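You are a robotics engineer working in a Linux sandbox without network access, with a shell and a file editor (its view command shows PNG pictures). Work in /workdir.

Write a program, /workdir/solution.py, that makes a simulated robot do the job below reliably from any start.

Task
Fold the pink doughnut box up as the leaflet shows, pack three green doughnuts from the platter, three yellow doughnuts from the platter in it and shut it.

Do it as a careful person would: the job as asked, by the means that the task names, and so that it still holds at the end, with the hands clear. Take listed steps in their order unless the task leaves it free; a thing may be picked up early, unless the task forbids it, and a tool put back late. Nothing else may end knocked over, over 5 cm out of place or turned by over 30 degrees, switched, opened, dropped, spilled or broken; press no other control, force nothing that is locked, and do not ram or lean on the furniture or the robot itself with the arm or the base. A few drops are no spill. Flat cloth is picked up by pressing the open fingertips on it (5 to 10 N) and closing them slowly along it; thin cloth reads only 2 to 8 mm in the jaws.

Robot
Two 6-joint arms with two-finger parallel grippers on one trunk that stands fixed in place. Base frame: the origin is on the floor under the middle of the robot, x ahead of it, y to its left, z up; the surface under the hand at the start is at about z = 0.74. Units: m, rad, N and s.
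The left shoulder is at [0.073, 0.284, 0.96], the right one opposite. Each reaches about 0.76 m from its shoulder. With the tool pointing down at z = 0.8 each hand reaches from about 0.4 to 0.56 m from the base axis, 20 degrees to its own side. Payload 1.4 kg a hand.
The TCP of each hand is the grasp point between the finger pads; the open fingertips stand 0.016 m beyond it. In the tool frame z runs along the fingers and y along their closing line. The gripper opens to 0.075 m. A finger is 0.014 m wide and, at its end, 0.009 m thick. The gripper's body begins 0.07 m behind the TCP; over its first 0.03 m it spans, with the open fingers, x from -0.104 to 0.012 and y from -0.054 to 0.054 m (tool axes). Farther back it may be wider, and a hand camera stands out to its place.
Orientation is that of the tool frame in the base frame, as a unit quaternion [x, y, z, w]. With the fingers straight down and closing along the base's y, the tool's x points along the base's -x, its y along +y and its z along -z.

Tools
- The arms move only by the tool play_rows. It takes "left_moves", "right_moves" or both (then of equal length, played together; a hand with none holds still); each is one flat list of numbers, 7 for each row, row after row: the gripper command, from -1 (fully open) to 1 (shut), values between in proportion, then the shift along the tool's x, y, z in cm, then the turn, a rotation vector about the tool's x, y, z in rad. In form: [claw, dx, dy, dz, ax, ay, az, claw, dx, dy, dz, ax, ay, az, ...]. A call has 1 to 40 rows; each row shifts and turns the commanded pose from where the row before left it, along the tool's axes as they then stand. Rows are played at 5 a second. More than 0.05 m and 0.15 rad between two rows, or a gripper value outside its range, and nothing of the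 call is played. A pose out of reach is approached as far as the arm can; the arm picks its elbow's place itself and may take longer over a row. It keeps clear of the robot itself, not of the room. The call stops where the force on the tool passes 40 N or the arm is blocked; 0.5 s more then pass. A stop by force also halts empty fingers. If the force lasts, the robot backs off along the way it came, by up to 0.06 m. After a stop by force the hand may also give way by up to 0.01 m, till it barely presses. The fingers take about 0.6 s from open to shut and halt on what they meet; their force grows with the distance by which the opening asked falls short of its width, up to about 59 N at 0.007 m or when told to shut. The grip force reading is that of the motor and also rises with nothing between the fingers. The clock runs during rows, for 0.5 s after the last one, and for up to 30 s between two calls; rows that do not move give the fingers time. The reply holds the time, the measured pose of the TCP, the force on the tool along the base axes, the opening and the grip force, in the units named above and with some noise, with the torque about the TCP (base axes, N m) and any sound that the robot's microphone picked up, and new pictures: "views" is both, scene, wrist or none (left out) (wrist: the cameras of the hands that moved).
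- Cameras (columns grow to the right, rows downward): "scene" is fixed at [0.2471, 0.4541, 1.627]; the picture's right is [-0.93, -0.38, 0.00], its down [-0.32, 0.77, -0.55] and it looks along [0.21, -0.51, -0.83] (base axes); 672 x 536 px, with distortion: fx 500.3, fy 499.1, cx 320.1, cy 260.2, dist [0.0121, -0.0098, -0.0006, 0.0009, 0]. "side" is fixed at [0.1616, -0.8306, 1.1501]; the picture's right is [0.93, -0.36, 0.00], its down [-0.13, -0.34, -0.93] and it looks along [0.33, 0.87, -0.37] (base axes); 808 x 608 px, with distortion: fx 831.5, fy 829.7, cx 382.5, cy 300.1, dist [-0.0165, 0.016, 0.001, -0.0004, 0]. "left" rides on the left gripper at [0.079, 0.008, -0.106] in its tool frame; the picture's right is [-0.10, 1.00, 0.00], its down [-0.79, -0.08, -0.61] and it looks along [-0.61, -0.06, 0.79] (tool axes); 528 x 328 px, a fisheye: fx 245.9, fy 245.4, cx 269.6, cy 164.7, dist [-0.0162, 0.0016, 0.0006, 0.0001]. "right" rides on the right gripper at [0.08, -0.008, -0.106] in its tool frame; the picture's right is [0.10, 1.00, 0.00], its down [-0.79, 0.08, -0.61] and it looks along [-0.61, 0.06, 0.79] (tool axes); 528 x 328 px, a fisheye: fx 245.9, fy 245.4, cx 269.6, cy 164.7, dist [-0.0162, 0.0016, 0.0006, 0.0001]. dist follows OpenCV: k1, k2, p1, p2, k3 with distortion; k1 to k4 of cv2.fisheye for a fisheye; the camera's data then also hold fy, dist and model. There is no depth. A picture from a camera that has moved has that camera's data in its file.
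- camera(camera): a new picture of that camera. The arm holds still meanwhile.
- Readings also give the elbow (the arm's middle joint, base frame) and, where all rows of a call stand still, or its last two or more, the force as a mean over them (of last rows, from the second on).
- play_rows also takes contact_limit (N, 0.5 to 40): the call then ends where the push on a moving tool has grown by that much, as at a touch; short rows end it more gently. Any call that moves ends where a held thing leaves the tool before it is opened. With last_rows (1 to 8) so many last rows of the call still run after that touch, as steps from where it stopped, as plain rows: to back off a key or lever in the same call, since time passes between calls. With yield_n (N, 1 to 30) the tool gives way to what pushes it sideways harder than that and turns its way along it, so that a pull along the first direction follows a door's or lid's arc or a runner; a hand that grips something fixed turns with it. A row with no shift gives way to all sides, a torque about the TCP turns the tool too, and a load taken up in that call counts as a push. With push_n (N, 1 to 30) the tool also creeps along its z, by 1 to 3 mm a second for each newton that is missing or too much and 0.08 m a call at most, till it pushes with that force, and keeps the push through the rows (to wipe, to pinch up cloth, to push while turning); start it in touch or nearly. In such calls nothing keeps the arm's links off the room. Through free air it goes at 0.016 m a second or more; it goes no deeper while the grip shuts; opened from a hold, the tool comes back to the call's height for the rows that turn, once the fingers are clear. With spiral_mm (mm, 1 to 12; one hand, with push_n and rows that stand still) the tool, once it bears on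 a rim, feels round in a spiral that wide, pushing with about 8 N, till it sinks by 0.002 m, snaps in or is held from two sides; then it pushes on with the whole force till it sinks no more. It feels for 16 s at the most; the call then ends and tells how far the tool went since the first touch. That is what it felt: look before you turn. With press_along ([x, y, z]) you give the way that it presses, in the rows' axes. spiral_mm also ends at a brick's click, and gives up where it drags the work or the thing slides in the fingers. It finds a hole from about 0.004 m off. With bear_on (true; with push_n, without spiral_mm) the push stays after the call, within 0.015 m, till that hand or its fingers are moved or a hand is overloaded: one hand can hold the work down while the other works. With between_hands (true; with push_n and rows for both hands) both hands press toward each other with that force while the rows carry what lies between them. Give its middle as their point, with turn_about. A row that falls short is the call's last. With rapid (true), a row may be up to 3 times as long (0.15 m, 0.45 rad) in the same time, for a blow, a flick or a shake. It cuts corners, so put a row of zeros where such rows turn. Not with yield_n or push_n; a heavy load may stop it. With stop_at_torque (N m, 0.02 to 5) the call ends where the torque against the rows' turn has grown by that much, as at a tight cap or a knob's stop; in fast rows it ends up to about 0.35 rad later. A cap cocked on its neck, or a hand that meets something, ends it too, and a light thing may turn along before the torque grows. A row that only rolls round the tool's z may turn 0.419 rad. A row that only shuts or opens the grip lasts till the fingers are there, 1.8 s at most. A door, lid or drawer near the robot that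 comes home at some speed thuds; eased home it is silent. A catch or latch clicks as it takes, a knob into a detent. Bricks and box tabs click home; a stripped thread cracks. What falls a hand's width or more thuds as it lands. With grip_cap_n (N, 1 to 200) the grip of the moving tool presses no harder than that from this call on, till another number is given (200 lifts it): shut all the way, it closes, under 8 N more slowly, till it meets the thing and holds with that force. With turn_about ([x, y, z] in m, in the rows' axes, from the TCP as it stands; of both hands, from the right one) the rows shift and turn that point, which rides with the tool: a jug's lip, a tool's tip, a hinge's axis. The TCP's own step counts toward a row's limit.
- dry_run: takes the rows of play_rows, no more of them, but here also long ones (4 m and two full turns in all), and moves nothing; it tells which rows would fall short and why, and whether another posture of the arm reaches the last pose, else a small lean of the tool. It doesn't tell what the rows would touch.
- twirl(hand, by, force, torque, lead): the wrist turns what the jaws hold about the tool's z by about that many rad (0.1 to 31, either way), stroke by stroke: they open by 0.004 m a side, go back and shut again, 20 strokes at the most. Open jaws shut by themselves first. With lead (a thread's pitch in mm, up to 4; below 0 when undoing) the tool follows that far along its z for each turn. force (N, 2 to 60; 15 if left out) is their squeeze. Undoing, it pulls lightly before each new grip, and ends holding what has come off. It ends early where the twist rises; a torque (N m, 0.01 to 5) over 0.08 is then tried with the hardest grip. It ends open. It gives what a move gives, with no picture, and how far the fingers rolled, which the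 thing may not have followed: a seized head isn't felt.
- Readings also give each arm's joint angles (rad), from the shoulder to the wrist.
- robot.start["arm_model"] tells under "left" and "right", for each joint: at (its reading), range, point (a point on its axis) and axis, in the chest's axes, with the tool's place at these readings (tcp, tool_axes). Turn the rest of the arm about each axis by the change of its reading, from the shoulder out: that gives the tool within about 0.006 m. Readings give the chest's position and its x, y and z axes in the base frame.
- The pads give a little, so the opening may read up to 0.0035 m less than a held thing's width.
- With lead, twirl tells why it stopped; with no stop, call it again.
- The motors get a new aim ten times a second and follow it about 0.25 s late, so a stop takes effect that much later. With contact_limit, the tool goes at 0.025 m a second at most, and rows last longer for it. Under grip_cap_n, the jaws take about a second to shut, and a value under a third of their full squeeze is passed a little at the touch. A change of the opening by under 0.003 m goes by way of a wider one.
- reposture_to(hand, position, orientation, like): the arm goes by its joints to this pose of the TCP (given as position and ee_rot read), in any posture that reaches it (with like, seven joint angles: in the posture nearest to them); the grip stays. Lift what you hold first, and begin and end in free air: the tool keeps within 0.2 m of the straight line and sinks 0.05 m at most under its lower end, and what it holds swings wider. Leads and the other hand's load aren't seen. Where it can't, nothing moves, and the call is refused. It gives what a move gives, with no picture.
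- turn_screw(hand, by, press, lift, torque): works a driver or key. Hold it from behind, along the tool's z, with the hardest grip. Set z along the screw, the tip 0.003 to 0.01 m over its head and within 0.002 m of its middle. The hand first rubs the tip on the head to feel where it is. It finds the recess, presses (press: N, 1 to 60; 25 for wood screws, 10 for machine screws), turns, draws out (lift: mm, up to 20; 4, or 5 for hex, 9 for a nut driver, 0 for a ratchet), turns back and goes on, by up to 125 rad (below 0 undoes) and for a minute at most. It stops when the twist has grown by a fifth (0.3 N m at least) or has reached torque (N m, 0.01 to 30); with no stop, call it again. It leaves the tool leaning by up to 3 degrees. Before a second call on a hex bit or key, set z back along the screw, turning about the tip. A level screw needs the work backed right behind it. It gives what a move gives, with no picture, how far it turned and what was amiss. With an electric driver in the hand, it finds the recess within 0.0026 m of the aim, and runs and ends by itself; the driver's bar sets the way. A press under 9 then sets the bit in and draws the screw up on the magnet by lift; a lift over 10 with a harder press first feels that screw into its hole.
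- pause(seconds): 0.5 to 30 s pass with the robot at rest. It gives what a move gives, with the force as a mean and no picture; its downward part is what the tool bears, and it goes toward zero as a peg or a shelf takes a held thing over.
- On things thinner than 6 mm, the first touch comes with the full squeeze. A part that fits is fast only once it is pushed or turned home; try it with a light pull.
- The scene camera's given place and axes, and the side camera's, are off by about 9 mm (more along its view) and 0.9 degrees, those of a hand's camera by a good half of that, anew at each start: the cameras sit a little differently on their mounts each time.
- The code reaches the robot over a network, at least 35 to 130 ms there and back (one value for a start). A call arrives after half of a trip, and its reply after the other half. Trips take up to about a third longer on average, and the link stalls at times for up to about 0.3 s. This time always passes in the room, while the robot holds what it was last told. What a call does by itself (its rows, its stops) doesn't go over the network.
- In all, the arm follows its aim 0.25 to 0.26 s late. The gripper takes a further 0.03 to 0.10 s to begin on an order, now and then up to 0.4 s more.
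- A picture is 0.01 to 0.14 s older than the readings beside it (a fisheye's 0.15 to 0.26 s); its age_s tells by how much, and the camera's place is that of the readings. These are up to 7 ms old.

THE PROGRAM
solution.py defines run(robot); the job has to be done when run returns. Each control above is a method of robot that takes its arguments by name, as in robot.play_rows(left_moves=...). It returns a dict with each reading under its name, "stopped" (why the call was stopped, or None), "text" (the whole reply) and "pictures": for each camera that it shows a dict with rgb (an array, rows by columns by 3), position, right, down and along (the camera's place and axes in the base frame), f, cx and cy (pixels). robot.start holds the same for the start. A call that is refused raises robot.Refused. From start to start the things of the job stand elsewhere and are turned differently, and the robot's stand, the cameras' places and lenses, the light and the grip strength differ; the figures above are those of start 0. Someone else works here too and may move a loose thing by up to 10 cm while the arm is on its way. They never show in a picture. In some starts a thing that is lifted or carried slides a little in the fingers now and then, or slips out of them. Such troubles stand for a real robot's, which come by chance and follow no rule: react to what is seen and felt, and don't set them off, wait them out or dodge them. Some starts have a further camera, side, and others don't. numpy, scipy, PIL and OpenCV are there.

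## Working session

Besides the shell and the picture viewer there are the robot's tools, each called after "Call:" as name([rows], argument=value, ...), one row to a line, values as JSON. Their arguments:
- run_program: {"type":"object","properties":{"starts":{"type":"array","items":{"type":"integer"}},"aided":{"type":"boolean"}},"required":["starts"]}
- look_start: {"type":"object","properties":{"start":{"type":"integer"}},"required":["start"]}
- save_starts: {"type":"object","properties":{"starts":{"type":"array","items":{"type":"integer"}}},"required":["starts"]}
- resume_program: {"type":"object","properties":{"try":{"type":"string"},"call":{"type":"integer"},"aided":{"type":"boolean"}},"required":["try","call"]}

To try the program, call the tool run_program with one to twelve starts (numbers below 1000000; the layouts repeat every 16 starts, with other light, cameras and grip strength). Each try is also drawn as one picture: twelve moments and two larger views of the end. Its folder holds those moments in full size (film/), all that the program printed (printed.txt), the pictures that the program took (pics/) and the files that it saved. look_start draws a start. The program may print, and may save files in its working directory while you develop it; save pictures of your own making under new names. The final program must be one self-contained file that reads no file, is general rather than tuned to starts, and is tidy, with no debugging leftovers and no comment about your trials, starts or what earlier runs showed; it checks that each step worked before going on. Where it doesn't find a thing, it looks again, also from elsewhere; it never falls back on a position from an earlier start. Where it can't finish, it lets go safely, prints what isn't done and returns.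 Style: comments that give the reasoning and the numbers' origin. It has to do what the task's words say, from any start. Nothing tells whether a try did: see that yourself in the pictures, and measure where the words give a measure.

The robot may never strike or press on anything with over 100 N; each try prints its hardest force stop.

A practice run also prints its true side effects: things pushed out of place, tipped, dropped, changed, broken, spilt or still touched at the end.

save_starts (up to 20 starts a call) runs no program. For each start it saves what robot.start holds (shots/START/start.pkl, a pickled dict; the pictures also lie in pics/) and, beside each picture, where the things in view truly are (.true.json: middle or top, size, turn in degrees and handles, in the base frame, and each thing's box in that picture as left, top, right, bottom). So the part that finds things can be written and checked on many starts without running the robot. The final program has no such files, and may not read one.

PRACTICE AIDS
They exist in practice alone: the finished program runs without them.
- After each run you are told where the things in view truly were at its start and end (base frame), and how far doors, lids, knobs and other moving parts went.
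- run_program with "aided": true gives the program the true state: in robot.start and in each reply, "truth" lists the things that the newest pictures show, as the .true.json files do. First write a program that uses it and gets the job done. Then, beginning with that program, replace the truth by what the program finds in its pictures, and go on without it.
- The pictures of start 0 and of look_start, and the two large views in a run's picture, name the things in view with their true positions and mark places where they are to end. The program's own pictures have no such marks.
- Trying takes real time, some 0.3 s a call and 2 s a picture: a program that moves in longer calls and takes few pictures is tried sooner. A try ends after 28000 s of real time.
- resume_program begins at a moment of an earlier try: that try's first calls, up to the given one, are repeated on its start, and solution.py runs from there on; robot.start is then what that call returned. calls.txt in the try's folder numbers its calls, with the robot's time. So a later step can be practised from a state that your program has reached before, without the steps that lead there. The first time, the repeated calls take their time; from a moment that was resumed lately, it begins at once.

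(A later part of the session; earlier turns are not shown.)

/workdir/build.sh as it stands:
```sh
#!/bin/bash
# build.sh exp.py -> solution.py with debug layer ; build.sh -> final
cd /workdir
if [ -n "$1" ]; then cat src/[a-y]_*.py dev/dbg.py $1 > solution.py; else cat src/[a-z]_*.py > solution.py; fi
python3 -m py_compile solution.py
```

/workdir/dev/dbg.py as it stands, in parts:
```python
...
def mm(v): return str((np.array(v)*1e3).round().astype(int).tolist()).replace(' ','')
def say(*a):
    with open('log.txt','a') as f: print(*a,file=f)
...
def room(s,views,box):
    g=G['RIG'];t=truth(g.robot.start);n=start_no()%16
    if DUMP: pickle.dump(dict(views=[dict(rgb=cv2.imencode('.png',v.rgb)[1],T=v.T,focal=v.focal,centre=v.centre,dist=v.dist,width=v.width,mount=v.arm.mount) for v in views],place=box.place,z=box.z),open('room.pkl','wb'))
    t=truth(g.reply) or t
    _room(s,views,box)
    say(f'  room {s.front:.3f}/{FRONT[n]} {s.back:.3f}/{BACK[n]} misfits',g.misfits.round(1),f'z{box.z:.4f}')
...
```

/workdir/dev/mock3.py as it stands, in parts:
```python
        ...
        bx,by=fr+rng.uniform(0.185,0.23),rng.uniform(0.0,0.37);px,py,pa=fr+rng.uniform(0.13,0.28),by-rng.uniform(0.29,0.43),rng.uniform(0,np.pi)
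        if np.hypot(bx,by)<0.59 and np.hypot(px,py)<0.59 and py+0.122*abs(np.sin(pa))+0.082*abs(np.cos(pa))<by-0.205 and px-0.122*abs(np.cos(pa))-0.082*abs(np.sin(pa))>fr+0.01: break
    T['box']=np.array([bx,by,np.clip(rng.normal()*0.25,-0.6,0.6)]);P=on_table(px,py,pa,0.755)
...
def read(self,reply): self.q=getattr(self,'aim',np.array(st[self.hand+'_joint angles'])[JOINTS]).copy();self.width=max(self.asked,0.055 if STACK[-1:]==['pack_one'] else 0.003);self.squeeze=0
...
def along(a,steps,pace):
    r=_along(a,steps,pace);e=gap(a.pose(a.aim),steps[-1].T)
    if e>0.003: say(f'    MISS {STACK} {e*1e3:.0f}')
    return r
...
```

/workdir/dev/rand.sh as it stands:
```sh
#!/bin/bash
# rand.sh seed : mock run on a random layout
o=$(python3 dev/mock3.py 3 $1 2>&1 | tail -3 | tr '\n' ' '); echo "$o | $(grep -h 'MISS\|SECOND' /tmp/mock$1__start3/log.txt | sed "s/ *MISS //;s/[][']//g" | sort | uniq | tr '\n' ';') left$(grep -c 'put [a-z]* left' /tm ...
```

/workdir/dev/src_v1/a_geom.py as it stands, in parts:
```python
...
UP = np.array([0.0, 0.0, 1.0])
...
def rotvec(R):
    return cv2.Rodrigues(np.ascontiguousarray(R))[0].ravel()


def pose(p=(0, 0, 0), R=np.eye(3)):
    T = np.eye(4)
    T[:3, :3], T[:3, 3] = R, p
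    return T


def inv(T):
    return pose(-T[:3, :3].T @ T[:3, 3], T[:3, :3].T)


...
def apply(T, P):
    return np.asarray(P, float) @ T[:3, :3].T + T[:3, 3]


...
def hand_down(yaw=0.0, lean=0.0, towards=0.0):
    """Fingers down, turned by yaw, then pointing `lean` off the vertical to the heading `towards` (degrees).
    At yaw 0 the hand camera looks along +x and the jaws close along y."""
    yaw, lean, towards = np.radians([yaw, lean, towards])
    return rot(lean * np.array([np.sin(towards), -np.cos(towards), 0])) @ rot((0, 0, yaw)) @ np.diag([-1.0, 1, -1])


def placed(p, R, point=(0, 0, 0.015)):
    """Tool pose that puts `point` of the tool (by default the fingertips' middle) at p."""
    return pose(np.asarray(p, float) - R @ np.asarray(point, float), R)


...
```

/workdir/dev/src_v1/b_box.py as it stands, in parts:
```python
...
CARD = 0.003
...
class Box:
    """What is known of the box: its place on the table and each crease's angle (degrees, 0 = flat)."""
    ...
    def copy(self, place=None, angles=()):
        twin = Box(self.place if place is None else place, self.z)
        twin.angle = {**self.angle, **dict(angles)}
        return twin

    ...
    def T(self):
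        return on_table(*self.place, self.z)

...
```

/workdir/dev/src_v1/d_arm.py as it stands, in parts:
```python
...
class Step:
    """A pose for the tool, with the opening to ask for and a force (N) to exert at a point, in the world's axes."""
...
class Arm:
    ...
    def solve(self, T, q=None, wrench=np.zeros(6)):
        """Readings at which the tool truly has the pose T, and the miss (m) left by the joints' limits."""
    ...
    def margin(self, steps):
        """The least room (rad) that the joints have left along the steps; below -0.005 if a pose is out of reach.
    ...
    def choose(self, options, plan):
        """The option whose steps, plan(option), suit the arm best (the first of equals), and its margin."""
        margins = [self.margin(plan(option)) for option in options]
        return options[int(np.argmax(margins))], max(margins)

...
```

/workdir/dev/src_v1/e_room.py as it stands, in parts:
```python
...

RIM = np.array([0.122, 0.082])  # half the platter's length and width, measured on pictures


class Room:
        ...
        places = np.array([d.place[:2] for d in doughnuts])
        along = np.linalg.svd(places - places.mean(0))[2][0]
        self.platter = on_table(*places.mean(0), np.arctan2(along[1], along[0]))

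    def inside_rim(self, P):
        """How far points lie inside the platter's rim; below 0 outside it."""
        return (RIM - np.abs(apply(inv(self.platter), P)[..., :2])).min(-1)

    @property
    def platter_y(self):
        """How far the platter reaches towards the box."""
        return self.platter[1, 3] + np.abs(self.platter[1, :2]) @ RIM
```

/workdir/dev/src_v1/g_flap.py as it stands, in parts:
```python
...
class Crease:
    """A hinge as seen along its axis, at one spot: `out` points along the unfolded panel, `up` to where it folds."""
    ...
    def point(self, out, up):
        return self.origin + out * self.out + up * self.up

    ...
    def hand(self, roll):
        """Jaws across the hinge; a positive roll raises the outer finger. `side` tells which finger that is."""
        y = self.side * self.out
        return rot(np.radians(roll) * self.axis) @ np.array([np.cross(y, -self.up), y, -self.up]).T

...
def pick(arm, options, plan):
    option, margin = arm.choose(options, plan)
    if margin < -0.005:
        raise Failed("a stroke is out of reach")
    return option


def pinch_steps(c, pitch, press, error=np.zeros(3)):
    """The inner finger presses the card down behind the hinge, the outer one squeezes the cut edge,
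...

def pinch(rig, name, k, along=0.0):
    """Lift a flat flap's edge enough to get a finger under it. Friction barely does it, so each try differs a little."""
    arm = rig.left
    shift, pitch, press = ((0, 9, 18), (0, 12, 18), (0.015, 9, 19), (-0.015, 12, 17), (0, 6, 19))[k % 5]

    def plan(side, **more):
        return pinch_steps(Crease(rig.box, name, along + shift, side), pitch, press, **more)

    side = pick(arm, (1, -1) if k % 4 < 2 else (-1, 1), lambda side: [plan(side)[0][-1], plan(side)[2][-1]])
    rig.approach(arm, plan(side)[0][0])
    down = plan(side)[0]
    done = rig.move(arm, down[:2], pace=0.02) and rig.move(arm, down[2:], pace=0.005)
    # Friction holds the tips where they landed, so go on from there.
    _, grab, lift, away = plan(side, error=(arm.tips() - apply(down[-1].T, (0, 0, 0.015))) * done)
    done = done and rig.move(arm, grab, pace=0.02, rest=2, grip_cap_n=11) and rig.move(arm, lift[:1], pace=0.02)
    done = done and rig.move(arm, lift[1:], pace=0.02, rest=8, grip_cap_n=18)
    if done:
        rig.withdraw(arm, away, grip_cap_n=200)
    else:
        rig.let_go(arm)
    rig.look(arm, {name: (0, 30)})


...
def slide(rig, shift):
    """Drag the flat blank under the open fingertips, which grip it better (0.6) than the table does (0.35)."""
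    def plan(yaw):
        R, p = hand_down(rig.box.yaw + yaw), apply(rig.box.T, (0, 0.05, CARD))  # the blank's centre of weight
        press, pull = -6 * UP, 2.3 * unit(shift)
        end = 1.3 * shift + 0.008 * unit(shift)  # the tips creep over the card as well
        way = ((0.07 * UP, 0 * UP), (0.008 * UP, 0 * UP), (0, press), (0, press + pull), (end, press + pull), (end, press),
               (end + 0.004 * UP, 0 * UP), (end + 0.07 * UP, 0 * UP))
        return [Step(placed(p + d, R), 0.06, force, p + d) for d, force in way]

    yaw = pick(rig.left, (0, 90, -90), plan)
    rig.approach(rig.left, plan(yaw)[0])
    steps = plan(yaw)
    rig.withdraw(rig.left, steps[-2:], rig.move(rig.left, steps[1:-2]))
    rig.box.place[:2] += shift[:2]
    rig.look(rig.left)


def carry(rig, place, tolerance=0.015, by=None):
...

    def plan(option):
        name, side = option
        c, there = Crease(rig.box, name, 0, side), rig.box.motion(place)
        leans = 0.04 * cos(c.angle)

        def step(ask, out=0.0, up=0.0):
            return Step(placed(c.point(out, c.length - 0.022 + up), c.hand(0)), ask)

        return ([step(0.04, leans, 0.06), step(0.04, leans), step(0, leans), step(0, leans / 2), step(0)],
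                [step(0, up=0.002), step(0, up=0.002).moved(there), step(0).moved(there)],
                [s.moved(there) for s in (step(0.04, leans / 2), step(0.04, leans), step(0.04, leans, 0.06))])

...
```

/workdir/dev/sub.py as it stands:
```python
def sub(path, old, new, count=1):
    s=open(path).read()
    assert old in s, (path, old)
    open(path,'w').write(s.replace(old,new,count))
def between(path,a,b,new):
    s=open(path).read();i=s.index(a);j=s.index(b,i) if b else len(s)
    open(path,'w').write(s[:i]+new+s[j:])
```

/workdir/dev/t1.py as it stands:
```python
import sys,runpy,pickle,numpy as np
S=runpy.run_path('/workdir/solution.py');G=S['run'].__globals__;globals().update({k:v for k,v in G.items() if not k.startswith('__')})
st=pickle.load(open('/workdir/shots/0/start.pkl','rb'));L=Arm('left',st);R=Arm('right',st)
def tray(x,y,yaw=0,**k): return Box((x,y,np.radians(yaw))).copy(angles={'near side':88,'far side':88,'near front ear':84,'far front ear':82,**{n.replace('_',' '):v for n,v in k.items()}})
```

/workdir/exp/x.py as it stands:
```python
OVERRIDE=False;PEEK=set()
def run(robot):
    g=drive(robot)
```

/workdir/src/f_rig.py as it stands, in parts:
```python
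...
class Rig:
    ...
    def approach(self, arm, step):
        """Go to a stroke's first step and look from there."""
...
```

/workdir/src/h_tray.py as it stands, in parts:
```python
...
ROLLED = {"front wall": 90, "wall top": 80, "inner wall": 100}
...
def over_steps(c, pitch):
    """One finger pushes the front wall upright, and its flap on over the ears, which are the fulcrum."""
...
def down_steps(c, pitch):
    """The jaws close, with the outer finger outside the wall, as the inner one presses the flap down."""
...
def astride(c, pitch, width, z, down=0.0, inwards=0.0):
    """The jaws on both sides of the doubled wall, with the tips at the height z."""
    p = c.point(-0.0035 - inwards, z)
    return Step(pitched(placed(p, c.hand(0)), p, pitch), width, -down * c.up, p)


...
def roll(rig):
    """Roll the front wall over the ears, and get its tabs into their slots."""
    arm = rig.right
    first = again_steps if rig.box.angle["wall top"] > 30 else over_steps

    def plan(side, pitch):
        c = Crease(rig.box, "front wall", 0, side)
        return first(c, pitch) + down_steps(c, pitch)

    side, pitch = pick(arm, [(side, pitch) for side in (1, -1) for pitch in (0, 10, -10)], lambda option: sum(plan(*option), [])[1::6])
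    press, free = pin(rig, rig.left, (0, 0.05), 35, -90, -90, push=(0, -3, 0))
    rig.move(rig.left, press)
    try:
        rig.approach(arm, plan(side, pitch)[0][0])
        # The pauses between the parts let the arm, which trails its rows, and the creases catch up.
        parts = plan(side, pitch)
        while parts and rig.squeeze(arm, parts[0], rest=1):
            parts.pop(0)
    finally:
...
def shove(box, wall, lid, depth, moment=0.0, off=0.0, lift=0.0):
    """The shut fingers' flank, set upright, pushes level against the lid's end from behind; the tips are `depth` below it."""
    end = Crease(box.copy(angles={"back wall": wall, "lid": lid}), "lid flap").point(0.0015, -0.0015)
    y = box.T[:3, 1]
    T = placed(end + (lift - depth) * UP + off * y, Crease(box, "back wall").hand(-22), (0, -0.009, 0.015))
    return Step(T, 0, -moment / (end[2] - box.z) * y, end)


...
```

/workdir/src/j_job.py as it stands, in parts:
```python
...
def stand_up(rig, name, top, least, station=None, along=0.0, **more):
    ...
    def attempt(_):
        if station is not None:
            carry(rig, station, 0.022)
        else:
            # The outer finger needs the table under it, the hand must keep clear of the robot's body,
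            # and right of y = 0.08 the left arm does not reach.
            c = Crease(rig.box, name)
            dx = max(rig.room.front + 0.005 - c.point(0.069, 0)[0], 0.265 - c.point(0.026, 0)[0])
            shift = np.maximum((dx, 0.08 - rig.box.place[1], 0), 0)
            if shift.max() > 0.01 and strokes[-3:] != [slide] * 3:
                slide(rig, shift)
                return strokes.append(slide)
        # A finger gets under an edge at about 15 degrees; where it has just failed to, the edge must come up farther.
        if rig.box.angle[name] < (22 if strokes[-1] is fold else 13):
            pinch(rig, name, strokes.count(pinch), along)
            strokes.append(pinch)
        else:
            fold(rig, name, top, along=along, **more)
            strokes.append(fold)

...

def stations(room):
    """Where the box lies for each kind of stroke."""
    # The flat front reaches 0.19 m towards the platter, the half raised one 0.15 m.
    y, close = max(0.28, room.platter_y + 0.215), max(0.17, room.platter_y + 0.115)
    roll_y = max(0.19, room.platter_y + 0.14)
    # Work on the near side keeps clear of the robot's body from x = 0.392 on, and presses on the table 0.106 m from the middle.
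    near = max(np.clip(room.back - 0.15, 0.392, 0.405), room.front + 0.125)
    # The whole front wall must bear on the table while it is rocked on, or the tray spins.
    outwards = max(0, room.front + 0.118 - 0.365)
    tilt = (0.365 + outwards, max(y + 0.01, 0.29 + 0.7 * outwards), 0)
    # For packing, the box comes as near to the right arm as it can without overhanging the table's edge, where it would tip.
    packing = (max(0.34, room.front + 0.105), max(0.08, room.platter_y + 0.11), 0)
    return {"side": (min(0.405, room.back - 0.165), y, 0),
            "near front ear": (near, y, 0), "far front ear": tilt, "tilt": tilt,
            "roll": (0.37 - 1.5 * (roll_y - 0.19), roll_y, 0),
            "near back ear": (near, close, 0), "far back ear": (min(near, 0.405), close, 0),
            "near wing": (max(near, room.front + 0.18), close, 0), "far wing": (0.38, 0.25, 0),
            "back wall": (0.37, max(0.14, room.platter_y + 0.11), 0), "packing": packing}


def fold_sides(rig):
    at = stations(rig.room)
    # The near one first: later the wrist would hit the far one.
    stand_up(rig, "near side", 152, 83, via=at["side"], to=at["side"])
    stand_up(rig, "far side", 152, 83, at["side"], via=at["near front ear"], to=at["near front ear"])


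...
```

```bash
cd /workdir; cat > /tmp/r8.py <<'E'
exec(open('/workdir/dev/t1.py').read())
def m(b):
    def plan(side):
        p=pinch_steps(Crease(b,'near side',0,side),9,18);return [p[0][-1],p[2][-1]]
    return L.choose((1,-1),plan)[1]
for yaw in (-35,-20,0,20,35):
  print('yaw',yaw,'  y=',*(f'{y:5.2f}' for y in np.arange(0.04,0.41,0.04)))
  for x in (0.39,0.43,0.47,0.5,0.53):
    print(f'    {x:.2f}    ',*(f'{m(Box((x,y,np.radians(yaw)))):5.2f}' for y in np.arange(0.04,0.41,0.04)))
E
python3 /tmp/r8.py
```

```text
yaw -35   y=  0.04  0.08  0.12  0.16  0.20  0.24  0.28  0.32  0.36  0.40
    0.39      0.25  0.25  0.25  0.25  0.25  0.25  0.25  0.25  0.25  0.25
    0.43      0.25  0.25  0.25  0.25  0.25  0.25  0.25  0.25  0.25  0.25
    0.47      0.18  0.25  0.25  0.25  0.25  0.25  0.25  0.25  0.25  0.25
    0.50     -0.01  0.19  0.25  0.25  0.23  0.25  0.25  0.24  0.21 -0.00
    0.53     -0.02 -0.01  0.17  0.24  0.13 -0.00 -0.01 -0.01 -0.01 -0.02
yaw -20   y=  0.04  0.08  0.12  0.16  0.20  0.24  0.28  0.32  0.36  0.40
    0.39      0.25  0.25  0.25  0.25  0.25  0.25  0.25  0.25  0.25  0.25
    0.43      0.25  0.25  0.25  0.25  0.25  0.25  0.25  0.25  0.25  0.25
    0.47      0.24  0.25  0.25  0.25  0.25  0.25  0.25  0.25  0.25  0.25
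    0.50     -0.00  0.17  0.22  0.25  0.25  0.25  0.25  0.25  0.24  0.19
    0.53     -0.02 -0.01 -0.01  0.16  0.24  0.25  0.25  0.14  0.02 -0.01
yaw 0   y=  0.04  0.08  0.12  0.16  0.20  0.24  0.28  0.32  0.36  0.40
    0.39      0.25  0.25  0.25  0.25  0.25  0.25  0.25  0.25  0.25  0.25
    0.43     -0.00  0.25  0.25  0.25  0.25  0.25  0.25  0.25  0.25  0.25
    0.47     -0.02 -0.00  0.24  0.25  0.25  0.25  0.25  0.25  0.25  0.25
    0.50     -0.01  0.04  0.15  0.25  0.25  0.25  0.25  0.25  0.25  0.25
    0.53     -0.01  0.07  0.18  0.25  0.25  0.25  0.25  0.25  0.25  0.25
yaw 20   y=  0.04  0.08  0.12  0.16  0.20  0.24  0.28  0.32  0.36  0.40
    0.39      0.25  0.25  0.25  0.25  0.25  0.25  0.25  0.25  0.25  0.25
    0.43     -0.00  0.25  0.25  0.25  0.25  0.25  0.25  0.25  0.25  0.25
    0.47     -0.02 -0.01  0.19  0.25  0.25  0.25  0.25  0.25  0.25  0.25
    0.50     -0.04 -0.02 -0.01 -0.01  0.19  0.24  0.25  0.25  0.25  0.25
    0.53     -0.07 -0.07 -0.03 -0.02 -0.01  0.02  0.14  0.25  0.25  0.24
yaw 35   y=  0.04  0.08  0.12  0.16  0.20  0.24  0.28  0.32  0.36  0.40
    0.39      0.25  0.25  0.25  0.25  0.25  0.25  0.25  0.25  0.25  0.25
    0.43     -0.00  0.25  0.25  0.25  0.25  0.25  0.25  0.25  0.25  0.25
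    0.47     -0.03 -0.01 -0.00  0.25  0.25  0.25  0.25  0.25  0.25  0.25
    0.50     -0.06 -0.03 -0.02 -0.01 -0.00  0.21  0.24  0.25  0.25  0.23
    0.53     -0.07 -0.07 -0.03 -0.02 -0.02 -0.01 -0.01 -0.01 -0.00  0.13
```

```bash
cd /workdir; cat > /tmp/r9.py <<'E'
exec(open('/workdir/dev/t1.py').read())
held={**ROLLED, **dict.fromkeys(["near side", "far side", "near front ear", "far front ear"], 90)}
ang={**held,'near back ear':84,'far back ear':84,'near wing':85,'far wing':85,'lid flap':74}
print(L.range)
for x,y in ((0.37,0.14),(0.37,0.193),(0.37,0.245),(0.33,0.245),(0.3,0.245)):
    b=Box((x,y,0)).copy(angles=ang);print(x,y)
    for tag,s in [(a,shove(b,a,0,0.02,0.42)) for a in (17,50,90)]+[('in',shove(b,17,0,0.026,off=0.02,lift=0.09)),('out',shove(b,45,0,0.018,lift=0.09))]:
        q,miss=L.solve(s.T,None,s.wrench);E=inv(s.T)@L.pose(q);print('   ',tag,q,f'{miss:.4f}',mm(E[:3,3]),np.degrees(rotvec(E[:3,:3])).round(1))
E
python3 /tmp/r9.py
```

```text
[[-2.583  3.019]
 [-1.536  2.059]
 [ 0.035  3.054]
 [-1.536  1.536]
 [ 0.035  3.107]
 [-2.059  2.059]]
0.37 0.14
    17 [-0.498  0.751  1.603  0.967  1.229 -0.53 ] 0.0000 [1,-1,0] [ 0.4  0.1 -0.1]
    50 [-0.35   0.488  1.619  1.159  1.208 -0.375] 0.0000 [0,0,0] [ 0.1  0.  -0. ]
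    90 [0.004 0.32  1.661 1.145 1.184 0.004] 0.0000 [0,0,0] [ 0.1 -0.   0. ]
    in [-0.54   0.657  1.402  1.272  1.243 -0.574] 0.0000 [0,0,0] [ 0.  0. -0.]
    out [-0.382  0.46   1.34   1.477  1.215 -0.409] 0.0000 [0,0,0] [0. 0. 0.]
0.37 0.193
    17 [-0.606  0.857  1.406  1.095  1.252 -0.642] 0.0000 [1,-1,0] [ 0.4  0.1 -0.1]
    50 [-0.475  0.58   1.475  1.255  1.228 -0.507] 0.0000 [0,0,0] [ 0.1  0.  -0. ]
    90 [-0.145  0.35   1.619  1.216  1.188 -0.156] 0.0000 [0,0,0] [ 0.1  0.  -0. ]
    in [-0.643  0.793  1.168  1.402  1.265 -0.68 ] 0.0000 [0,0,0] [0. 0. 0.]
    out [-0.503  0.53   1.24   1.516  1.235 -0.525] 0.0077 [2,0,4] [-0.9 -1.5  0. ]
0.37 0.245
    17 [-0.699  0.992  1.145  1.247  1.275 -0.736] 0.0000 [1,-1,1] [ 0.4  0.1 -0.1]
    50 [-0.585  0.697  1.282  1.367  1.25  -0.62 ] 0.0000 [0,0,0] [ 0.1  0.  -0. ]
    90 [-0.285  0.408  1.539  1.294  1.2   -0.306] 0.0000 [0,0,0] [ 0.1  0.  -0. ]
    in [-0.73   0.932  0.914  1.516  1.287 -0.762] 0.0057 [2,-1,2] [-1.  -1.   0.1]
    out [-0.606  0.587  1.158  1.516  1.258 -0.617] 0.0210 [4,-2,11] [-2.9 -4.   0.1]
0.33 0.245
    17 [-0.758  0.877  1.372  1.155  1.29  -0.796] 0.0000 [1,-2,1] [ 0.4  0.1 -0.1]
    50 [-0.641  0.572  1.493  1.302  1.263 -0.678] 0.0000 [0,-1,0] [ 0.1  0.  -0. ]
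    90 [-0.319  0.269  1.732  1.255  1.204 -0.342] 0.0000 [0,0,0] [ 0.1  0.  -0. ]
    in [-0.791  0.827  1.11   1.468  1.303 -0.829] 0.0000 [0,0,0] [-0. -0. -0.]
    out [-0.664  0.494  1.302  1.516  1.272 -0.685] 0.0139 [2,-1,8] [-2.1 -2.4  0.1]
0.3 0.245
    17 [-0.808  0.805  1.51   1.103  1.304 -0.846] 0.0000 [1,-2,1] [ 0.5  0.1 -0.1]
    50 [-0.69   0.489  1.626  1.268  1.275 -0.727] 0.0000 [0,-1,0] [ 0.2  0.  -0. ]
    90 [-0.35   0.168  1.859  1.242  1.209 -0.375] 0.0000 [0,0,0] [ 0.1  0.  -0. ]
    in [-0.841  0.738  1.269  1.411  1.317 -0.878] 0.0000 [0,0,0] [0. 0. 0.]
    out [-0.713  0.425  1.405  1.516  1.285 -0.74 ] 0.0098 [1,0,6] [-1.6 -1.6  0. ]
```

```bash
cd /workdir; python3 - <<'E'
import sys;sys.path.insert(0,'dev')
from sub import *
sub('src/g_flap.py','''def pinch(rig, name, k, along=0.0):''','''def shortfall(rig, name):
    """How far the flat blank has to be slid before that flap can be got at."""
    c = Crease(rig.box, name)
    # The outer finger needs the table under it, and the hand must keep clear of the robot's body.
    outwards = max(rig.room.front + 0.005 - c.point(0.069, 0)[0], 0.265 - c.point(0.026, 0)[0])

    def plan(side):
        down, _, lift, _ = pinch_steps(Crease(Box(rig.box.place + shift, rig.box.z), name, 0, side), 9, 18)
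        return [down[-1], lift[-1]]

    # Where the left arm is at full stretch, the blank comes to the left, and nearer if it may.
    for left in np.arange(0, 0.25, 0.02):
        shift = np.array([max(outwards, -left), left, 0])
        if rig.left.choose((1, -1), plan)[1] > 0.12:
            break
    return shift


def pinch(rig, name, k, along=0.0):''')
sub('src/g_flap.py','''    def plan(yaw):
        R, p = hand_down(rig.box.yaw + yaw), apply(rig.box.T, (0, 0.05, CARD))  # the blank's centre of weight
''','''    def plan(option):
        R, p = hand_down(rig.box.yaw + option[0]), apply(rig.box.T, (0, option[1], CARD))
''')
sub('src/g_flap.py','''    yaw = pick(rig.left, (0, 90, -90), plan)
    rig.approach(rig.left, plan(yaw)[0])
    steps = plan(yaw)
''','''    # At the blank's centre of weight, or else on the lid, which is nearer to the arm.
    option = pick(rig.left, [(yaw, y) for y in (0.05, 0.17) for yaw in (0, 90, -90)], plan)
    rig.approach(rig.left, plan(option)[0])
    steps = plan(option)
''')
sub('src/j_job.py','''            # The outer finger needs the table under it, the hand must keep clear of the robot's body,
            # and right of y = 0.08 the left arm does not reach.
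            c = Crease(rig.box, name)
            dx = max(rig.room.front + 0.005 - c.point(0.069, 0)[0], 0.265 - c.point(0.026, 0)[0])
            shift = np.maximum((dx, 0.08 - rig.box.place[1], 0), 0)
''','''            shift = shortfall(rig, name)
''')
sub('src/e_room.py','''    @property
    def platter_y(self):
        """How far the platter reaches towards the box."""
        return self.platter[1, 3] + np.abs(self.platter[1, :2]) @ RIM
''','''    def platter_y(self, half=RIM):
        """How far towards the box the platter reaches, or a rectangle of those half sides on it."""
        return self.platter[1, 3] + np.abs(self.platter[1, :2]) @ half
''')
s=open('src/j_job.py').read()
print(s[s.index('def stations'):s.index('def fold_sides')])
E
```

```text
def stations(room):
    """Where the box lies for each kind of stroke."""
    # The flat front reaches 0.19 m towards the platter, the half raised one 0.15 m.
    y, close = max(0.28, room.platter_y + 0.215), max(0.17, room.platter_y + 0.115)
    roll_y = max(0.19, room.platter_y + 0.14)
    # Work on the near side keeps clear of the robot's body from x = 0.392 on, and presses on the table 0.106 m from the middle.
    near = max(np.clip(room.back - 0.15, 0.392, 0.405), room.front + 0.125)
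    # The whole front wall must bear on the table while it is rocked on, or the tray spins.
    outwards = max(0, room.front + 0.118 - 0.365)
    tilt = (0.365 + outwards, max(y + 0.01, 0.29 + 0.7 * outwards), 0)
    # For packing, the box comes as near to the right arm as it can without overhanging the table's edge, where it would tip.
    packing = (max(0.34, room.front + 0.105), max(0.08, room.platter_y + 0.11), 0)
    return {"side": (min(0.405, room.back - 0.165), y, 0),
            "near front ear": (near, y, 0), "far front ear": tilt, "tilt": tilt,
            "roll": (0.37 - 1.5 * (roll_y - 0.19), roll_y, 0),
            "near back ear": (near, close, 0), "far back ear": (min(near, 0.405), close, 0),
            "near wing": (max(near, room.front + 0.18), close, 0), "far wing": (0.38, 0.25, 0),
            "back wall": (0.37, max(0.14, room.platter_y + 0.11), 0), "packing": packing}
```

```bash
cd /workdir; python3 - <<'E'
import sys;sys.path.insert(0,'dev')
from sub import *
sub('src/j_job.py','''    # The flat front reaches 0.19 m towards the platter, the half raised one 0.15 m.
    y, close = max(0.28, room.platter_y + 0.215), max(0.17, room.platter_y + 0.115)
    roll_y = max(0.19, room.platter_y + 0.14)
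''','''    # The flat front reaches 0.19 m towards the platter, the rolled one 0.085 m.
    y, close = max(0.28, room.platter_y() + 0.215), room.platter_y() + 0.11
    # Half raised, it passes over the rim but not the doughnuts. The farther left it lies, the nearer the right arm needs it.
    roll_y = max(0.19, close, room.platter_y(ROWS) + 0.183)
    roll_x = max(0.37 - 2 * (roll_y - 0.19), 0.28, room.front + 0.055)
''')
sub('src/j_job.py','''max(0.08, room.platter_y + 0.11), 0)
    return''','''max(0.08, close), 0)
    return''')
sub('src/j_job.py','''            "roll": (0.37 - 1.5 * (roll_y - 0.19), roll_y, 0),
            "near back ear": (near, close, 0), "far back ear": (min(near, 0.405), close, 0),
            "near wing": (max(near, room.front + 0.18), close, 0), "far wing": (0.38, 0.25, 0),
            "back wall": (0.37, max(0.14, room.platter_y + 0.11), 0), "packing": packing}''','''            "roll": (roll_x, roll_y, 0),
            "near back ear": (near, max(0.17, close), 0), "far back ear": (min(near, 0.405), max(0.17, close), 0),
            "near wing": (max(near, room.front + 0.18), max(0.17, close), 0), "far wing": (0.38, max(0.25, close), 0),
            "back wall": (0.37, max(0.14, close), 0), "packing": packing}''')
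sub('src/e_room.py','''RIM = np.array([0.122, 0.082])  # half the platter's length and width, measured on pictures
''','''# Half the platter's length and width, and the same between the middles of the doughnuts on it, measured on pictures.
RIM, ROWS = np.array([0.122, 0.082]), np.array([0.078, 0.039])
''')
sub('src/h_tray.py','''    side, pitch = pick(arm, [(side, pitch) for side in (1, -1) for pitch in (0, 10, -10)], lambda option: sum(plan(*option), [])[1::6])
''','''    def sampled(option):
        return sum(plan(*option), [])[1::6] + plan(*option)[-1]

    # The hand leans no more than the arm's reach demands.
    (side, pitch), margin = arm.choose([(side, pitch) for side in (1, -1) for pitch in (0, 10, -10)], sampled)
    if margin < -0.005:
        side, pitch = pick(arm, [(side, pitch) for side in (1, -1) for pitch in (20, -20)], sampled)
''')
sub('dev/mock3.py',"np.hypot(px,py)<0.59","np.hypot(px,py)<0.59 and px<0.53")
sub('dev/mock3.py',"say(f'    MISS {STACK} {e*1e3:.0f}')","say(f'    MISS {STACK} {a.hand[0]}{e*1e3:.0f} z{steps[-1].T[2,3]-0.74:.2f}')")
E
./build.sh exp/x.py; cat > /tmp/r7.py <<'E'
exec(open('/workdir/dev/t1.py').read())
for x,y in ((0.37,0.19),(0.38,0.19),(0.37,0.2),(0.38,0.2),(0.36,0.18),(0.35,0.18),(0.35,0.17),(0.326,0.212),(0.3,0.23),(0.28,0.25),(0.28,0.26)):
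    b=tray(x,y,0,front_wall=24)
    def plan(side,pitch):
        c=Crease(b,'front wall',0,side);return sum(over_steps(c,pitch)+down_steps(c,pitch),[])[1::6]+down_steps(c,pitch)[-1]
    o=[f'{p}:{R.choose([(s,p) for s in (1,-1)],lambda o:plan(*o))[1]:.3f}' for p in (0,-10,-20)]
    c=Crease(b,'front wall',0,-1)
    Rr=hand_down(-90,35,-90);p=apply(b.T,(0,0.05,0.009))
    print(x,y,*o,'latch %.3f out %.3f'%(R.margin([astride(c,-10,0.009,0.008,18)]),R.margin([astride(c,-10,0.03,0.12)])),'pin %.3f'%L.margin([Step(placed(p-0.11*Rr[:,2],Rr),0),Step(placed(p,Rr),None,-13*UP,p)]))
E
python3 /tmp/r7.py
```

```text
0.37 0.19 0:-0.014 -10:0.250 -20:0.250 latch 0.250 out -0.002 pin 0.216
0.38 0.19 0:-0.019 -10:0.250 -20:0.250 latch 0.250 out -0.008 pin 0.224
0.37 0.2 0:-0.021 -10:0.250 -20:0.250 latch 0.250 out -0.011 pin 0.180
0.38 0.2 0:-0.026 -10:-0.001 -20:0.250 latch 0.250 out -0.023 pin 0.189
0.36 0.18 0:0.117 -10:0.250 -20:0.250 latch 0.250 out 0.188 pin 0.245
0.35 0.18 0:0.250 -10:0.250 -20:0.250 latch 0.250 out 0.233 pin 0.237
0.35 0.17 0:0.250 -10:0.250 -20:0.250 latch 0.250 out 0.250 pin 0.250
0.326 0.212 0:-0.003 -10:0.250 -20:0.250 latch 0.250 out 0.083 pin 0.085
0.3 0.23 0:-0.004 -10:0.250 -20:0.250 latch 0.250 out 0.020 pin -0.005
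0.28 0.25 0:-0.013 -10:0.250 -20:0.250 latch 0.250 out -0.006 pin -0.019
0.28 0.26 0:-0.020 -10:-0.001 -20:0.250 latch 0.250 out -0.013 pin -0.024
```

```bash
cd /workdir; python3 - <<'E'
import sys;sys.path.insert(0,'dev')
from sub import *
sub('src/h_tray.py','for pitch in (0, 10, -10)], sampled)','for pitch in (10, -10)], sampled)')
E
./build.sh exp/x.py; cat > /tmp/r7.py <<'E'
exec(open('/workdir/dev/t1.py').read())
for x,y in ((0.37,0.19),(0.326,0.212),(0.3,0.23),(0.28,0.25),(0.28,0.27)):
    b=tray(x,y,0,front_wall=24)
    def plan(side,pitch):
        c=Crease(b,'front wall',0,side);return sum(over_steps(c,pitch)+down_steps(c,pitch),[])[1::6]+down_steps(c,pitch)[-1]
    print(x,y,[round(R.margin(plan(s,p)),3) for s in (1,-1) for p in (10,-10)])
    for lean,yaw,tw in ((35,-90,-90),(35,-60,-60),(35,-45,-45),(35,0,-90),(28,-90,-90)):
        Rr=hand_down(yaw,lean,tw);p=apply(b.T,(0,0.05,0.009));o=''
        for s in (Step(placed(p-0.11*Rr[:,2],Rr),0),Step(placed(p,Rr),None,-13*UP,p)):
            q,miss=L.solve(s.T,None,s.wrench);o+=f' {q} {L.margin([s]):.3f}'
        print('    ',lean,yaw,tw,o)
E
python3 /tmp/r7.py
```

```text
0.37 0.19 [np.float64(-0.335), np.float64(-0.347), np.float64(-0.036), 0.25]
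     35 -90 -90  [-0.225  0.333  1.973  0.978  0.975 -1.844] 0.216 [-0.026  0.507  2.172  0.474  0.962 -1.602] 0.250
     35 -60 -60  [-0.215  0.009  2.375  0.536  0.991 -1.2  ] 0.250 [ 0.004  0.371  2.443 -0.015  1.054 -0.952] 0.250
     35 -45 -45  [-0.149 -0.151  2.544  0.344  1.09  -0.837] 0.250 [ 0.046  0.332  2.544 -0.214  1.175 -0.642] 0.250
     35 0 -90  [-0.294  0.562  1.737  1.029  0.988 -0.354] 0.250 [-0.124  0.713  1.927  0.576  0.969 -0.151] 0.250
     28 -90 -90  [-0.122  0.265  2.     0.928  1.084 -1.709] 0.250 [ 0.044  0.479  2.181  0.453  1.084 -1.521] 0.250
0.326 0.212 [np.float64(-0.348), np.float64(-0.361), np.float64(-0.027), 0.25]
     35 -90 -90  [-0.337  0.233  2.116  1.011  0.997 -1.975] 0.085 [-0.112  0.411  2.344  0.458  0.967 -1.707] 0.250
     35 -60 -60  [-0.36  -0.105  2.48   0.644  0.967 -1.372] 0.250 [-0.09   0.267  2.608 -0.022  1.025 -1.056] 0.250
     35 -45 -45  [-0.306 -0.302  2.645  0.477  1.035 -1.005] 0.250 [-0.046  0.222  2.715 -0.237  1.135 -0.732] 0.250
     35 0 -90  [-0.395  0.469  1.894  1.03   1.011 -0.47 ] 0.250 [-0.21   0.628  2.104  0.542  0.979 -0.254] 0.250
     28 -90 -90  [-0.222  0.143  2.157  0.948  1.093 -1.821] 0.239 [-0.031  0.37   2.366  0.417  1.084 -1.606] 0.250
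0.3 0.23 [np.float64(-0.417), np.float64(-0.37), np.float64(-0.022), 0.25]
     35 -90 -90  [-0.414  0.179  2.183  1.033  1.027 -2.039] -0.005 [-0.197  0.366  2.426  0.48   0.976 -1.81 ] 0.250
     35 -60 -60  [-0.492 -0.145  2.513  0.745  0.958 -1.533] 0.250 [-0.186  0.211  2.685  0.015  1.001 -1.166] 0.250
     35 -45 -45  [-0.458 -0.361  2.673  0.601  0.995 -1.178] 0.100 [-0.145  0.157  2.799 -0.211  1.095 -0.833] 0.227
     35 0 -90  [-0.478  0.432  1.958  1.053  1.035 -0.564] 0.250 [-0.288  0.59   2.185  0.55   0.992 -0.347] 0.250
     28 -90 -90  [-0.314  0.084  2.227  0.984  1.106 -1.923] 0.136 [-0.109  0.313  2.46   0.422  1.087 -1.694] 0.250
0.28 0.25 [np.float64(-0.373), np.float64(-0.378), np.float64(-0.031), 0.25]
     35 -90 -90  [-0.466  0.138  2.224  1.035  1.071 -2.039] -0.019 [-0.3    0.345  2.468  0.527  0.993 -1.932] 0.128
     35 -60 -60  [-0.634 -0.14   2.51   0.843  0.962 -1.705] 0.025 [-0.306  0.18   2.72   0.089  0.978 -1.308] 0.208
     35 -45 -45  [-0.629 -0.358  2.665  0.72   0.966 -1.381] -0.002 [-0.273  0.114  2.841 -0.145  1.049 -0.969] -0.000
     35 0 -90  [-0.564  0.421  1.98   1.089  1.063 -0.658] 0.250 [-0.375  0.574  2.225  0.581  1.011 -0.448] 0.250
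     28 -90 -90  [-0.419  0.057  2.26   1.029  1.126 -2.038] 0.022 [-0.207  0.279  2.514  0.452  1.095 -1.805] 0.250
0.28 0.27 [np.float64(-0.389), np.float64(-0.386), np.float64(-0.042), np.float64(-0.01)]
     35 -90 -90  [-0.503  0.167  2.184  1.049  1.1   -2.039] -0.028 [-0.38   0.374  2.424  0.592  1.011 -2.025] 0.035
     35 -60 -60  [-0.713 -0.073  2.452  0.887  0.97  -1.801] 0.024 [-0.401  0.21   2.673  0.171  0.967 -1.422] 0.250
     35 -45 -45  [-0.725 -0.274  2.611  0.757  0.959 -1.497] -0.002 [-0.377  0.137  2.798 -0.066  1.018 -1.085] 0.037
     35 0 -90  [-0.617  0.463  1.917  1.135  1.082 -0.713] 0.250 [-0.439  0.601  2.175  0.642  1.028 -0.521] 0.250
     28 -90 -90  [-0.455  0.083  2.227  1.037  1.155 -2.039] -0.009 [-0.293  0.303  2.48   0.506  1.106 -1.9  ] 0.160
```

```bash
cd /workdir; export OMP_NUM_THREADS=1 OPENBLAS_NUM_THREADS=1; time (echo 1 4 7 21 10 25 26 27 28 29 30 31 32 33 34 35 36 37 38 39 40 41| xargs -P2 -n1 dev/rand.sh)
```

```text
4 front 0.310 box [ 0.538  0.129 -0.371] platter 0.473 -0.234 py -0.088 ALL DONE  |  left0 gggyyy
1 front 0.232 box [0.424 0.351 0.145] platter 0.409 0.002 py 0.135 ALL DONE  | raise_back l24 z0.23;roll l20 z0.11;roll, latch r21 z0.14; left4 gggyyy
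7 front 0.253 box [0.472 0.083 0.335] platter 0.428 -0.329 py -0.245 ALL DONE  |  left0 gggyyy
21 front 0.281 box [0.485 0.    0.396] platter 0.450 -0.356 py -0.213 ALL DONE  |  left0 gggyyy
25 front 0.169 box [0.389 0.045 0.24 ] platter 0.333 -0.352 py -0.242 ALL DONE  |  left0 gggyyy
10 front 0.312 box [0.499 0.232 0.032] platter 0.480 -0.118 py 0.021 ALL DONE  |  left1 gggyyy
26 front 0.228 box [ 0.417  0.264 -0.073] platter 0.480 -0.103 py 0.042 ALL DONE  |  left0 gggyyy
27 front 0.266 box [0.463 0.292 0.108] platter 0.463 -0.089 py 0.029 ALL DONE  |  left0 gggyyy
29 front 0.149 box [ 0.351  0.009 -0.417] platter 0.315 -0.392 py -0.248 ALL DONE  |  left0 gggyyy
28 front 0.293 box [ 0.488  0.223 -0.084] platter 0.436 -0.170 py -0.042 ALL DONE  |  left0 gggyyy
30 front 0.182 box [0.372 0.219 0.344] platter 0.430 -0.192 py -0.045 ALL DONE  |  left0 gggyyy
31 front 0.303 box [0.525 0.186 0.192] platter 0.495 -0.202 py -0.055 ALL DONE  |  left0 gggyyy
32 front 0.169 box [0.371 0.119 0.119] platter 0.402 -0.307 py -0.212 ALL DONE  |  left0 gggyyy
33 front 0.220 box [0.429 0.075 0.254] platter 0.427 -0.249 py -0.149 ALL DONE  |  left0 gggyyy
34 front 0.141 box [0.337 0.241 0.084] platter 0.343 -0.160 py -0.039 ALL DONE  |  left0 gggyyy
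35 front 0.201 box [ 0.427  0.3   -0.515] platter 0.466 -0.104 py 0.027 ALL DONE  |  left0 gggyyy
36 front 0.173 box [0.398 0.149 0.001] platter 0.405 -0.212 py -0.082 ALL DONE  |  left0 gggyyy
37 front 0.267 box [ 0.455  0.26  -0.384] platter 0.445 -0.093 py -0.004 ALL DONE  |  left0 gggyyy
38 front 0.227 box [ 0.446  0.248 -0.119] platter 0.417 -0.115 py 0.026 ALL DONE  |  left0 gggyyy
39 front 0.230 box [0.421 0.113 0.476] platter 0.447 -0.287 py -0.159 ALL DONE  |  left0 gggyyy
40 front 0.271 box [ 0.48   0.201 -0.08 ] platter 0.458 -0.150 py -0.005 ALL DONE  |  left0 gggyyy
41 front 0.312 box [0.529 0.107 0.124] platter 0.501 -0.299 py -0.162 ALL DONE  |  left0 gggyyy
real	6m31.593s
user	12m37.976s
sys	0m1.675s
```

Call:
run_program(starts=[304,305,312,319,308,317,313,309,314,307,310,316], aided=true)

```text
start 304: the program ran to its end; ended at 1198 s after 318 calls; force stops 0; side effects: none; picture: runs/097_start304/film.png
truly, at the start (base frame, m): pink doughnut box middle [0.498, 0.026, 0.741], turned -1.0 degrees; green doughnut middle [0.426, -0.252, 0.755], turned 73.0 degrees; pink doughnut box inside top [0.498, 0.027, 0.743], turned -1.0 degrees; green doughnut middle [0.478, -0.349, 0.755], turned -74.0 degrees; green doughnut middle [0.576, -0.296, 0.755], turned -3.0 degrees; yellow doughnut middle [0.553, -0.371, 0.755], turned 68.0 degrees; yellow doughnut middle [0.501, -0.274, 0.755], turned -145.0 degrees; yellow doughnut middle [0.404, -0.326, 0.755], turned 144.0 degrees; pink doughnut box left front ear middle [0.363, -0.08, 0.741], turned to -0.0 degrees (shut 90.0, open 0.0); pink doughnut box left side middle [0.364, 0.027, 0.741], turned to 0.0 degrees (shut 90.0, open 0.0); platter middle [0.49, -0.311,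 0.746], turned -107.0 degrees; pink doughnut box left back ear middle [0.365, 0.133, 0.741], turned to 0.0 degrees (shut 90.0, open 0.0); pink doughnut box front wall middle [0.497, -0.081, 0.741], turned to -0.0 degrees (shut 90.0, open 0.0); pink doughnut box wall top middle [0.496, -0.108, 0.741], turned to -0.0 degrees (shut 90.0, open 0.0); pink doughnut box inner wall middle [0.496, -0.136, 0.741], turned to -0.0 degrees (shut 90.0, open 0.0); pink doughnut box back wall middle [0.499, 0.132, 0.741], turned to -0.0 degrees (shut 90.0, open 0.0)
truly, at the end (base frame, m): pink doughnut box middle [0.411, 0.064, 0.741], turned -1.0 degrees; green doughnut middle [0.478, 0.094, 0.754], turned -5.0 degrees; pink doughnut box inside top [0.411, 0.066, 0.743], turned -1.0 degrees; green doughnut middle [0.346, 0.102, 0.754], turned -138.0 degrees; green doughnut middle [0.467, 0.034, 0.754], turned -169.0 degrees; yellow doughnut middle [0.347, 0.032, 0.754], turned 5.0 degrees; yellow doughnut middle [0.411, 0.096, 0.754], turned -13.0 degrees; yellow doughnut middle [0.408, 0.034, 0.754], turned 67.0 degrees; platter middle [0.491, -0.311, 0.746], turned -107.0 degrees; pink doughnut box left front ear middle [0.329, -0.012, 0.766], turned to 89.6 degrees (shut 90.0, open 0.0); pink doughnut box wall top middle [0.409, -0.014, 0.791], turned to 81.0 degrees (shut 90.0, open 0.0); pink doughnut box front wall middle [0.409, -0.018, 0.766], turned to 89.5 degrees (shut 90.0, open 0.0); purple t-shirt middle [0.475, -0.623, 0.77]; pink doughnut box left back ear middle [0.331, 0.144, 0.766], turned to 89.9 degrees (shut 90.0, open 0.0); washing basket middle [0.47, -0.615, 0.762], turned -90.0 degrees; pink doughnut box inner wall middle [0.409, -0.011, 0.768], turned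 to 98.1 degrees (shut 90.0, open 0.0)
truly, parts that move: pink doughnut box left front ear turns from 90 (shut) to 0 (open) degrees: -0 at the start, -34 to 144.9 on the way, 89.6 at the end; pink doughnut box left side turns from 90 (shut) to 0 (open) degrees: 0 at the start, 0 to 149.5 on the way, 89.5 at the end; pink doughnut box left back ear turns from 90 (shut) to 0 (open) degrees: 0 at the start, -34.5 to 145 on the way, 89.9 at the end; pink doughnut box front wall turns from 90 (shut) to 0 (open) degrees: -0 at the start, -0 to 90.8 on the way, 89.5 at the end; pink doughnut box wall top turns from 90 (shut) to 0 (open) degrees: -0 at the start, -0 to 98.5 on the way, 81 at the end; pink doughnut box inner wall turns from 90 (shut) to 0 (open) degrees: -0 at the start, -0 to 110.4 on the way, 98.1 at the end; pink doughnut box back wall turns from 90 (shut) to 0 (open) degrees: -0 at the start, -1.6 to 88.9 on the way, 88.9 at the end; pink doughnut box left lid wing turns from 90 (shut) to 0 (open) degrees: 0 at the start, 0 to 146.4 on the way, 87.9 at the end
ALL DONE

start 305: the program ran to its end; ended at 1196 s after 330 calls; force stops 3, the hardest at 40 N; side effects: none; picture: runs/097_start305/film.png
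truly, at the start (base frame, m): pink doughnut box middle [0.381, 0.263, 0.741], turned -7.0 degrees; green doughnut middle [0.353, -0.08, 0.755], turned -164.0 degrees; pink doughnut box inside top [0.381, 0.265, 0.743], turned -7.0 degrees; green doughnut middle [0.428, 0.001, 0.755], turned 125.0 degrees; green doughnut middle [0.508, -0.074, 0.755], turned -88.0 degrees; yellow doughnut middle [0.35, -0.002, 0.755], turned -93.0 degrees; yellow doughnut middle [0.506, 0.004, 0.755], turned -17.0 degrees; yellow doughnut middle [0.43, -0.077, 0.755], turned 54.0 degrees; pink doughnut box front wall middle [0.368, 0.157, 0.741], turned to -0.0 degrees (shut 90.0, open 0.0); pink doughnut box wall top middle [0.364, 0.13, 0.741], turned to -0.0 degrees (shut 90.0, open 0.0); purple t-shirt middle [0.375, -0.423, 0.77]; pink doughnut box inner wall middle [0.36, 0.103, 0.741], turned to -0.0 degrees (shut 90.0, open 0.0); pink doughnut box left front ear middle [0.235, 0.173, 0.741], turned to -0.0 degrees (shut 90.0, open 0.0); washing basket middle [0.37, -0.415, 0.762], turned -90.0 degrees; pink doughnut box left side middle [0.249, 0.28, 0.741], turned to 0.0 degrees (shut 90.0, open 0.0); pink doughnut box right front ear middle [0.5, 0.139, 0.741], turned to -0.0 degrees (shut 90.0, open 0.0)
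truly, at the end (base frame, m): pink doughnut box middle [0.342, 0.146, 0.741], turned 1.0 degrees; green doughnut middle [0.41, 0.182, 0.754], turned -101.0 degrees; pink doughnut box inside top [0.342, 0.148, 0.743], turned 1.0 degrees; green doughnut middle [0.278, 0.184, 0.754], turned 112.0 degrees; green doughnut middle [0.411, 0.123, 0.754], turned -164.0 degrees; yellow doughnut middle [0.272, 0.116, 0.754], turned 9.0 degrees; yellow doughnut middle [0.341, 0.18, 0.754], turned -172.0 degrees; yellow doughnut middle [0.337, 0.12, 0.754], turned 44.0 degrees; purple t-shirt middle [0.375, -0.423, 0.77]; washing basket middle [0.37, -0.415, 0.762], turned -90.0 degrees; pink doughnut box left back ear middle [0.258, 0.223, 0.766], turned to 89.7 degrees (shut 90.0, open 0.0); pink doughnut box back wall middle [0.34, 0.228, 0.766], turned to 90.2 degrees (shut 90.0, open 0.0); pink doughnut box right back ear middle [0.421, 0.227, 0.766], turned to 89.7 degrees (shut 90.0, open 0.0); pink doughnut box lid middle [0.341, 0.151, 0.787], turned to 92.1 degrees (shut 90.0, open 0.0); pink doughnut box left lid wing middle [0.236, 0.146, 0.768], turned to 87.8 degrees (shut 90.0, open 0.0); pink doughnut box left side middle [0.232, 0.144, 0.766], turned to 89.5 degrees (shut 90.0, open 0.0)
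truly, parts that move: pink doughnut box front wall turns from 90 (shut) to 0 (open) degrees: -0 at the start, -0 to 90.7 on the way, 89.5 at the end; pink doughnut box wall top turns from 90 (shut) to 0 (open) degrees: -0 at the start, -0 to 97.3 on the way, 79.7 at the end; pink doughnut box inner wall turns from 90 (shut) to 0 (open) degrees: -0 at the start, -0 to 109.1 on the way, 99.3 at the end; pink doughnut box left front ear turns from 90 (shut) to 0 (open) degrees: -0 at the start, -32.7 to 140.2 on the way, 89.6 at the end; pink doughnut box left side turns from 90 (shut) to 0 (open) degrees: 0 at the start, 0 to 149.2 on the way, 89.5 at the end; pink doughnut box right front ear turns from 90 (shut) to 0 (open) degrees: -0 at the start, -44 to 135 on the way, 89.6 at the end; pink doughnut box left back ear turns from 90 (shut) to 0 (open) degrees: 0 at the start, -33.2 to 144.6 on the way, 89.7 at the end; pink doughnut box back wall turns from 90 (shut) to 0 (open) degrees: -0 at the start, -1.6 to 90.5 on the way, 90.2 at the end
ALL DONE

start 312: the program ran to its end; ended at 1390 s after 395 calls; force stops 1, the hardest at 40 N; side effects: none; picture: runs/097_start312/film.png
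truly, at the start (base frame, m): pink doughnut box middle [0.456, 0.349, 0.741], turned 4.0 degrees; green doughnut middle [0.322, 0.01, 0.755], turned 119.0 degrees; pink doughnut box inside top [0.456, 0.351, 0.743], turned 4.0 degrees; green doughnut middle [0.361, -0.141, 0.755], turned -165.0 degrees; green doughnut middle [0.417, -0.046, 0.755], turned 48.0 degrees; yellow doughnut middle [0.437, -0.121, 0.755], turned -94.0 degrees; yellow doughnut middle [0.397, 0.03, 0.755], turned -170.0 degrees; yellow doughnut middle [0.342, -0.066, 0.755], turned -23.0 degrees; pink doughnut box left front ear middle [0.33, 0.234, 0.741], turned to -0.0 degrees (shut 90.0, open 0.0); pink doughnut box left side middle [0.323, 0.341, 0.741], turned to 0.0 degrees (shut 90.0, open 0.0); purple t-shirt middle [0.425, -0.423, 0.77]; pink doughnut box front wall middle [0.463, 0.243, 0.741], turned to -0.0 degrees (shut 90.0, open 0.0); pink doughnut box wall top middle [0.464, 0.215, 0.741], turned to -0.0 degrees (shut 90.0, open 0.0); pink doughnut box inner wall middle [0.466, 0.188, 0.741], turned to -0.0 degrees (shut 90.0, open 0.0); washing basket middle [0.42, -0.415, 0.762], turned -90.0 degrees; pink doughnut box left back ear middle [0.317, 0.447, 0.741], turned to 0.0 degrees (shut 90.0, open 0.0)
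truly, at the end (base frame, m): pink doughnut box middle [0.352, 0.187, 0.741], turned 0.0 degrees; green doughnut middle [0.409, 0.22, 0.754], turned 92.0 degrees; pink doughnut box inside top [0.352, 0.188, 0.743], turned 0.0 degrees; yellow doughnut middle [0.29, 0.161, 0.754], turned -93.0 degrees; yellow doughnut middle [0.356, 0.164, 0.754], turned -110.0 degrees; purple t-shirt middle [0.425, -0.423, 0.77]; washing basket middle [0.42, -0.415, 0.762], turned -90.0 degrees; pink doughnut box left back ear middle [0.271, 0.265, 0.766], turned to 89.6 degrees (shut 90.0, open 0.0); pink doughnut box back wall middle [0.353, 0.268, 0.766], turned to 90.0 degrees (shut 90.0, open 0.0); pink doughnut box right back ear middle [0.434, 0.265, 0.766], turned to 89.6 degrees (shut 90.0, open 0.0); pink doughnut box lid middle [0.352, 0.192, 0.787], turned to 92.4 degrees (shut 90.0, open 0.0); pink doughnut box left lid wing middle [0.247, 0.19, 0.768], turned to 87.9 degrees (shut 90.0, open 0.0); pink doughnut box left side middle [0.243, 0.187, 0.766], turned to 89.5 degrees (shut 90.0, open 0.0); platter middle [0.38, -0.055, 0.746], turned 14.0 degrees; pink doughnut box right lid wing middle [0.457, 0.189, 0.768], turned to 87.9 degrees (shut 90.0, open 0.0); pink doughnut box right side middle [0.461, 0.186, 0.766], turned to 89.6 degrees (shut 90.0, open 0.0)
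truly, parts that move: pink doughnut box left front ear turns from 90 (shut) to 0 (open) degrees: -0 at the start, -30.5 to 140.9 on the way, 89.6 at the end; pink doughnut box left side turns from 90 (shut) to 0 (open) degrees: 0 at the start, 0 to 148.7 on the way, 89.5 at the end; pink doughnut box front wall turns from 90 (shut) to 0 (open) degrees: -0 at the start, -0 to 91.1 on the way, 89.5 at the end; pink doughnut box wall top turns from 90 (shut) to 0 (open) degrees: -0 at the start, -0 to 97.5 on the way, 81.1 at the end; pink doughnut box inner wall turns from 90 (shut) to 0 (open) degrees: -0 at the start, -0 to 110.2 on the way, 98 at the end; pink doughnut box left back ear turns from 90 (shut) to 0 (open) degrees: 0 at the start, -31 to 144.5 on the way, 89.6 at the end; pink doughnut box right front ear turns from 90 (shut) to 0 (open) degrees: -0 at the start, -43.1 to 137.2 on the way, 89.6 at the end; pink doughnut box right side turns from 90 (shut) to 0 (open) degrees: 0 at the start, 0 to 151.7 on the way, 89.6 at the end
ALL DONE

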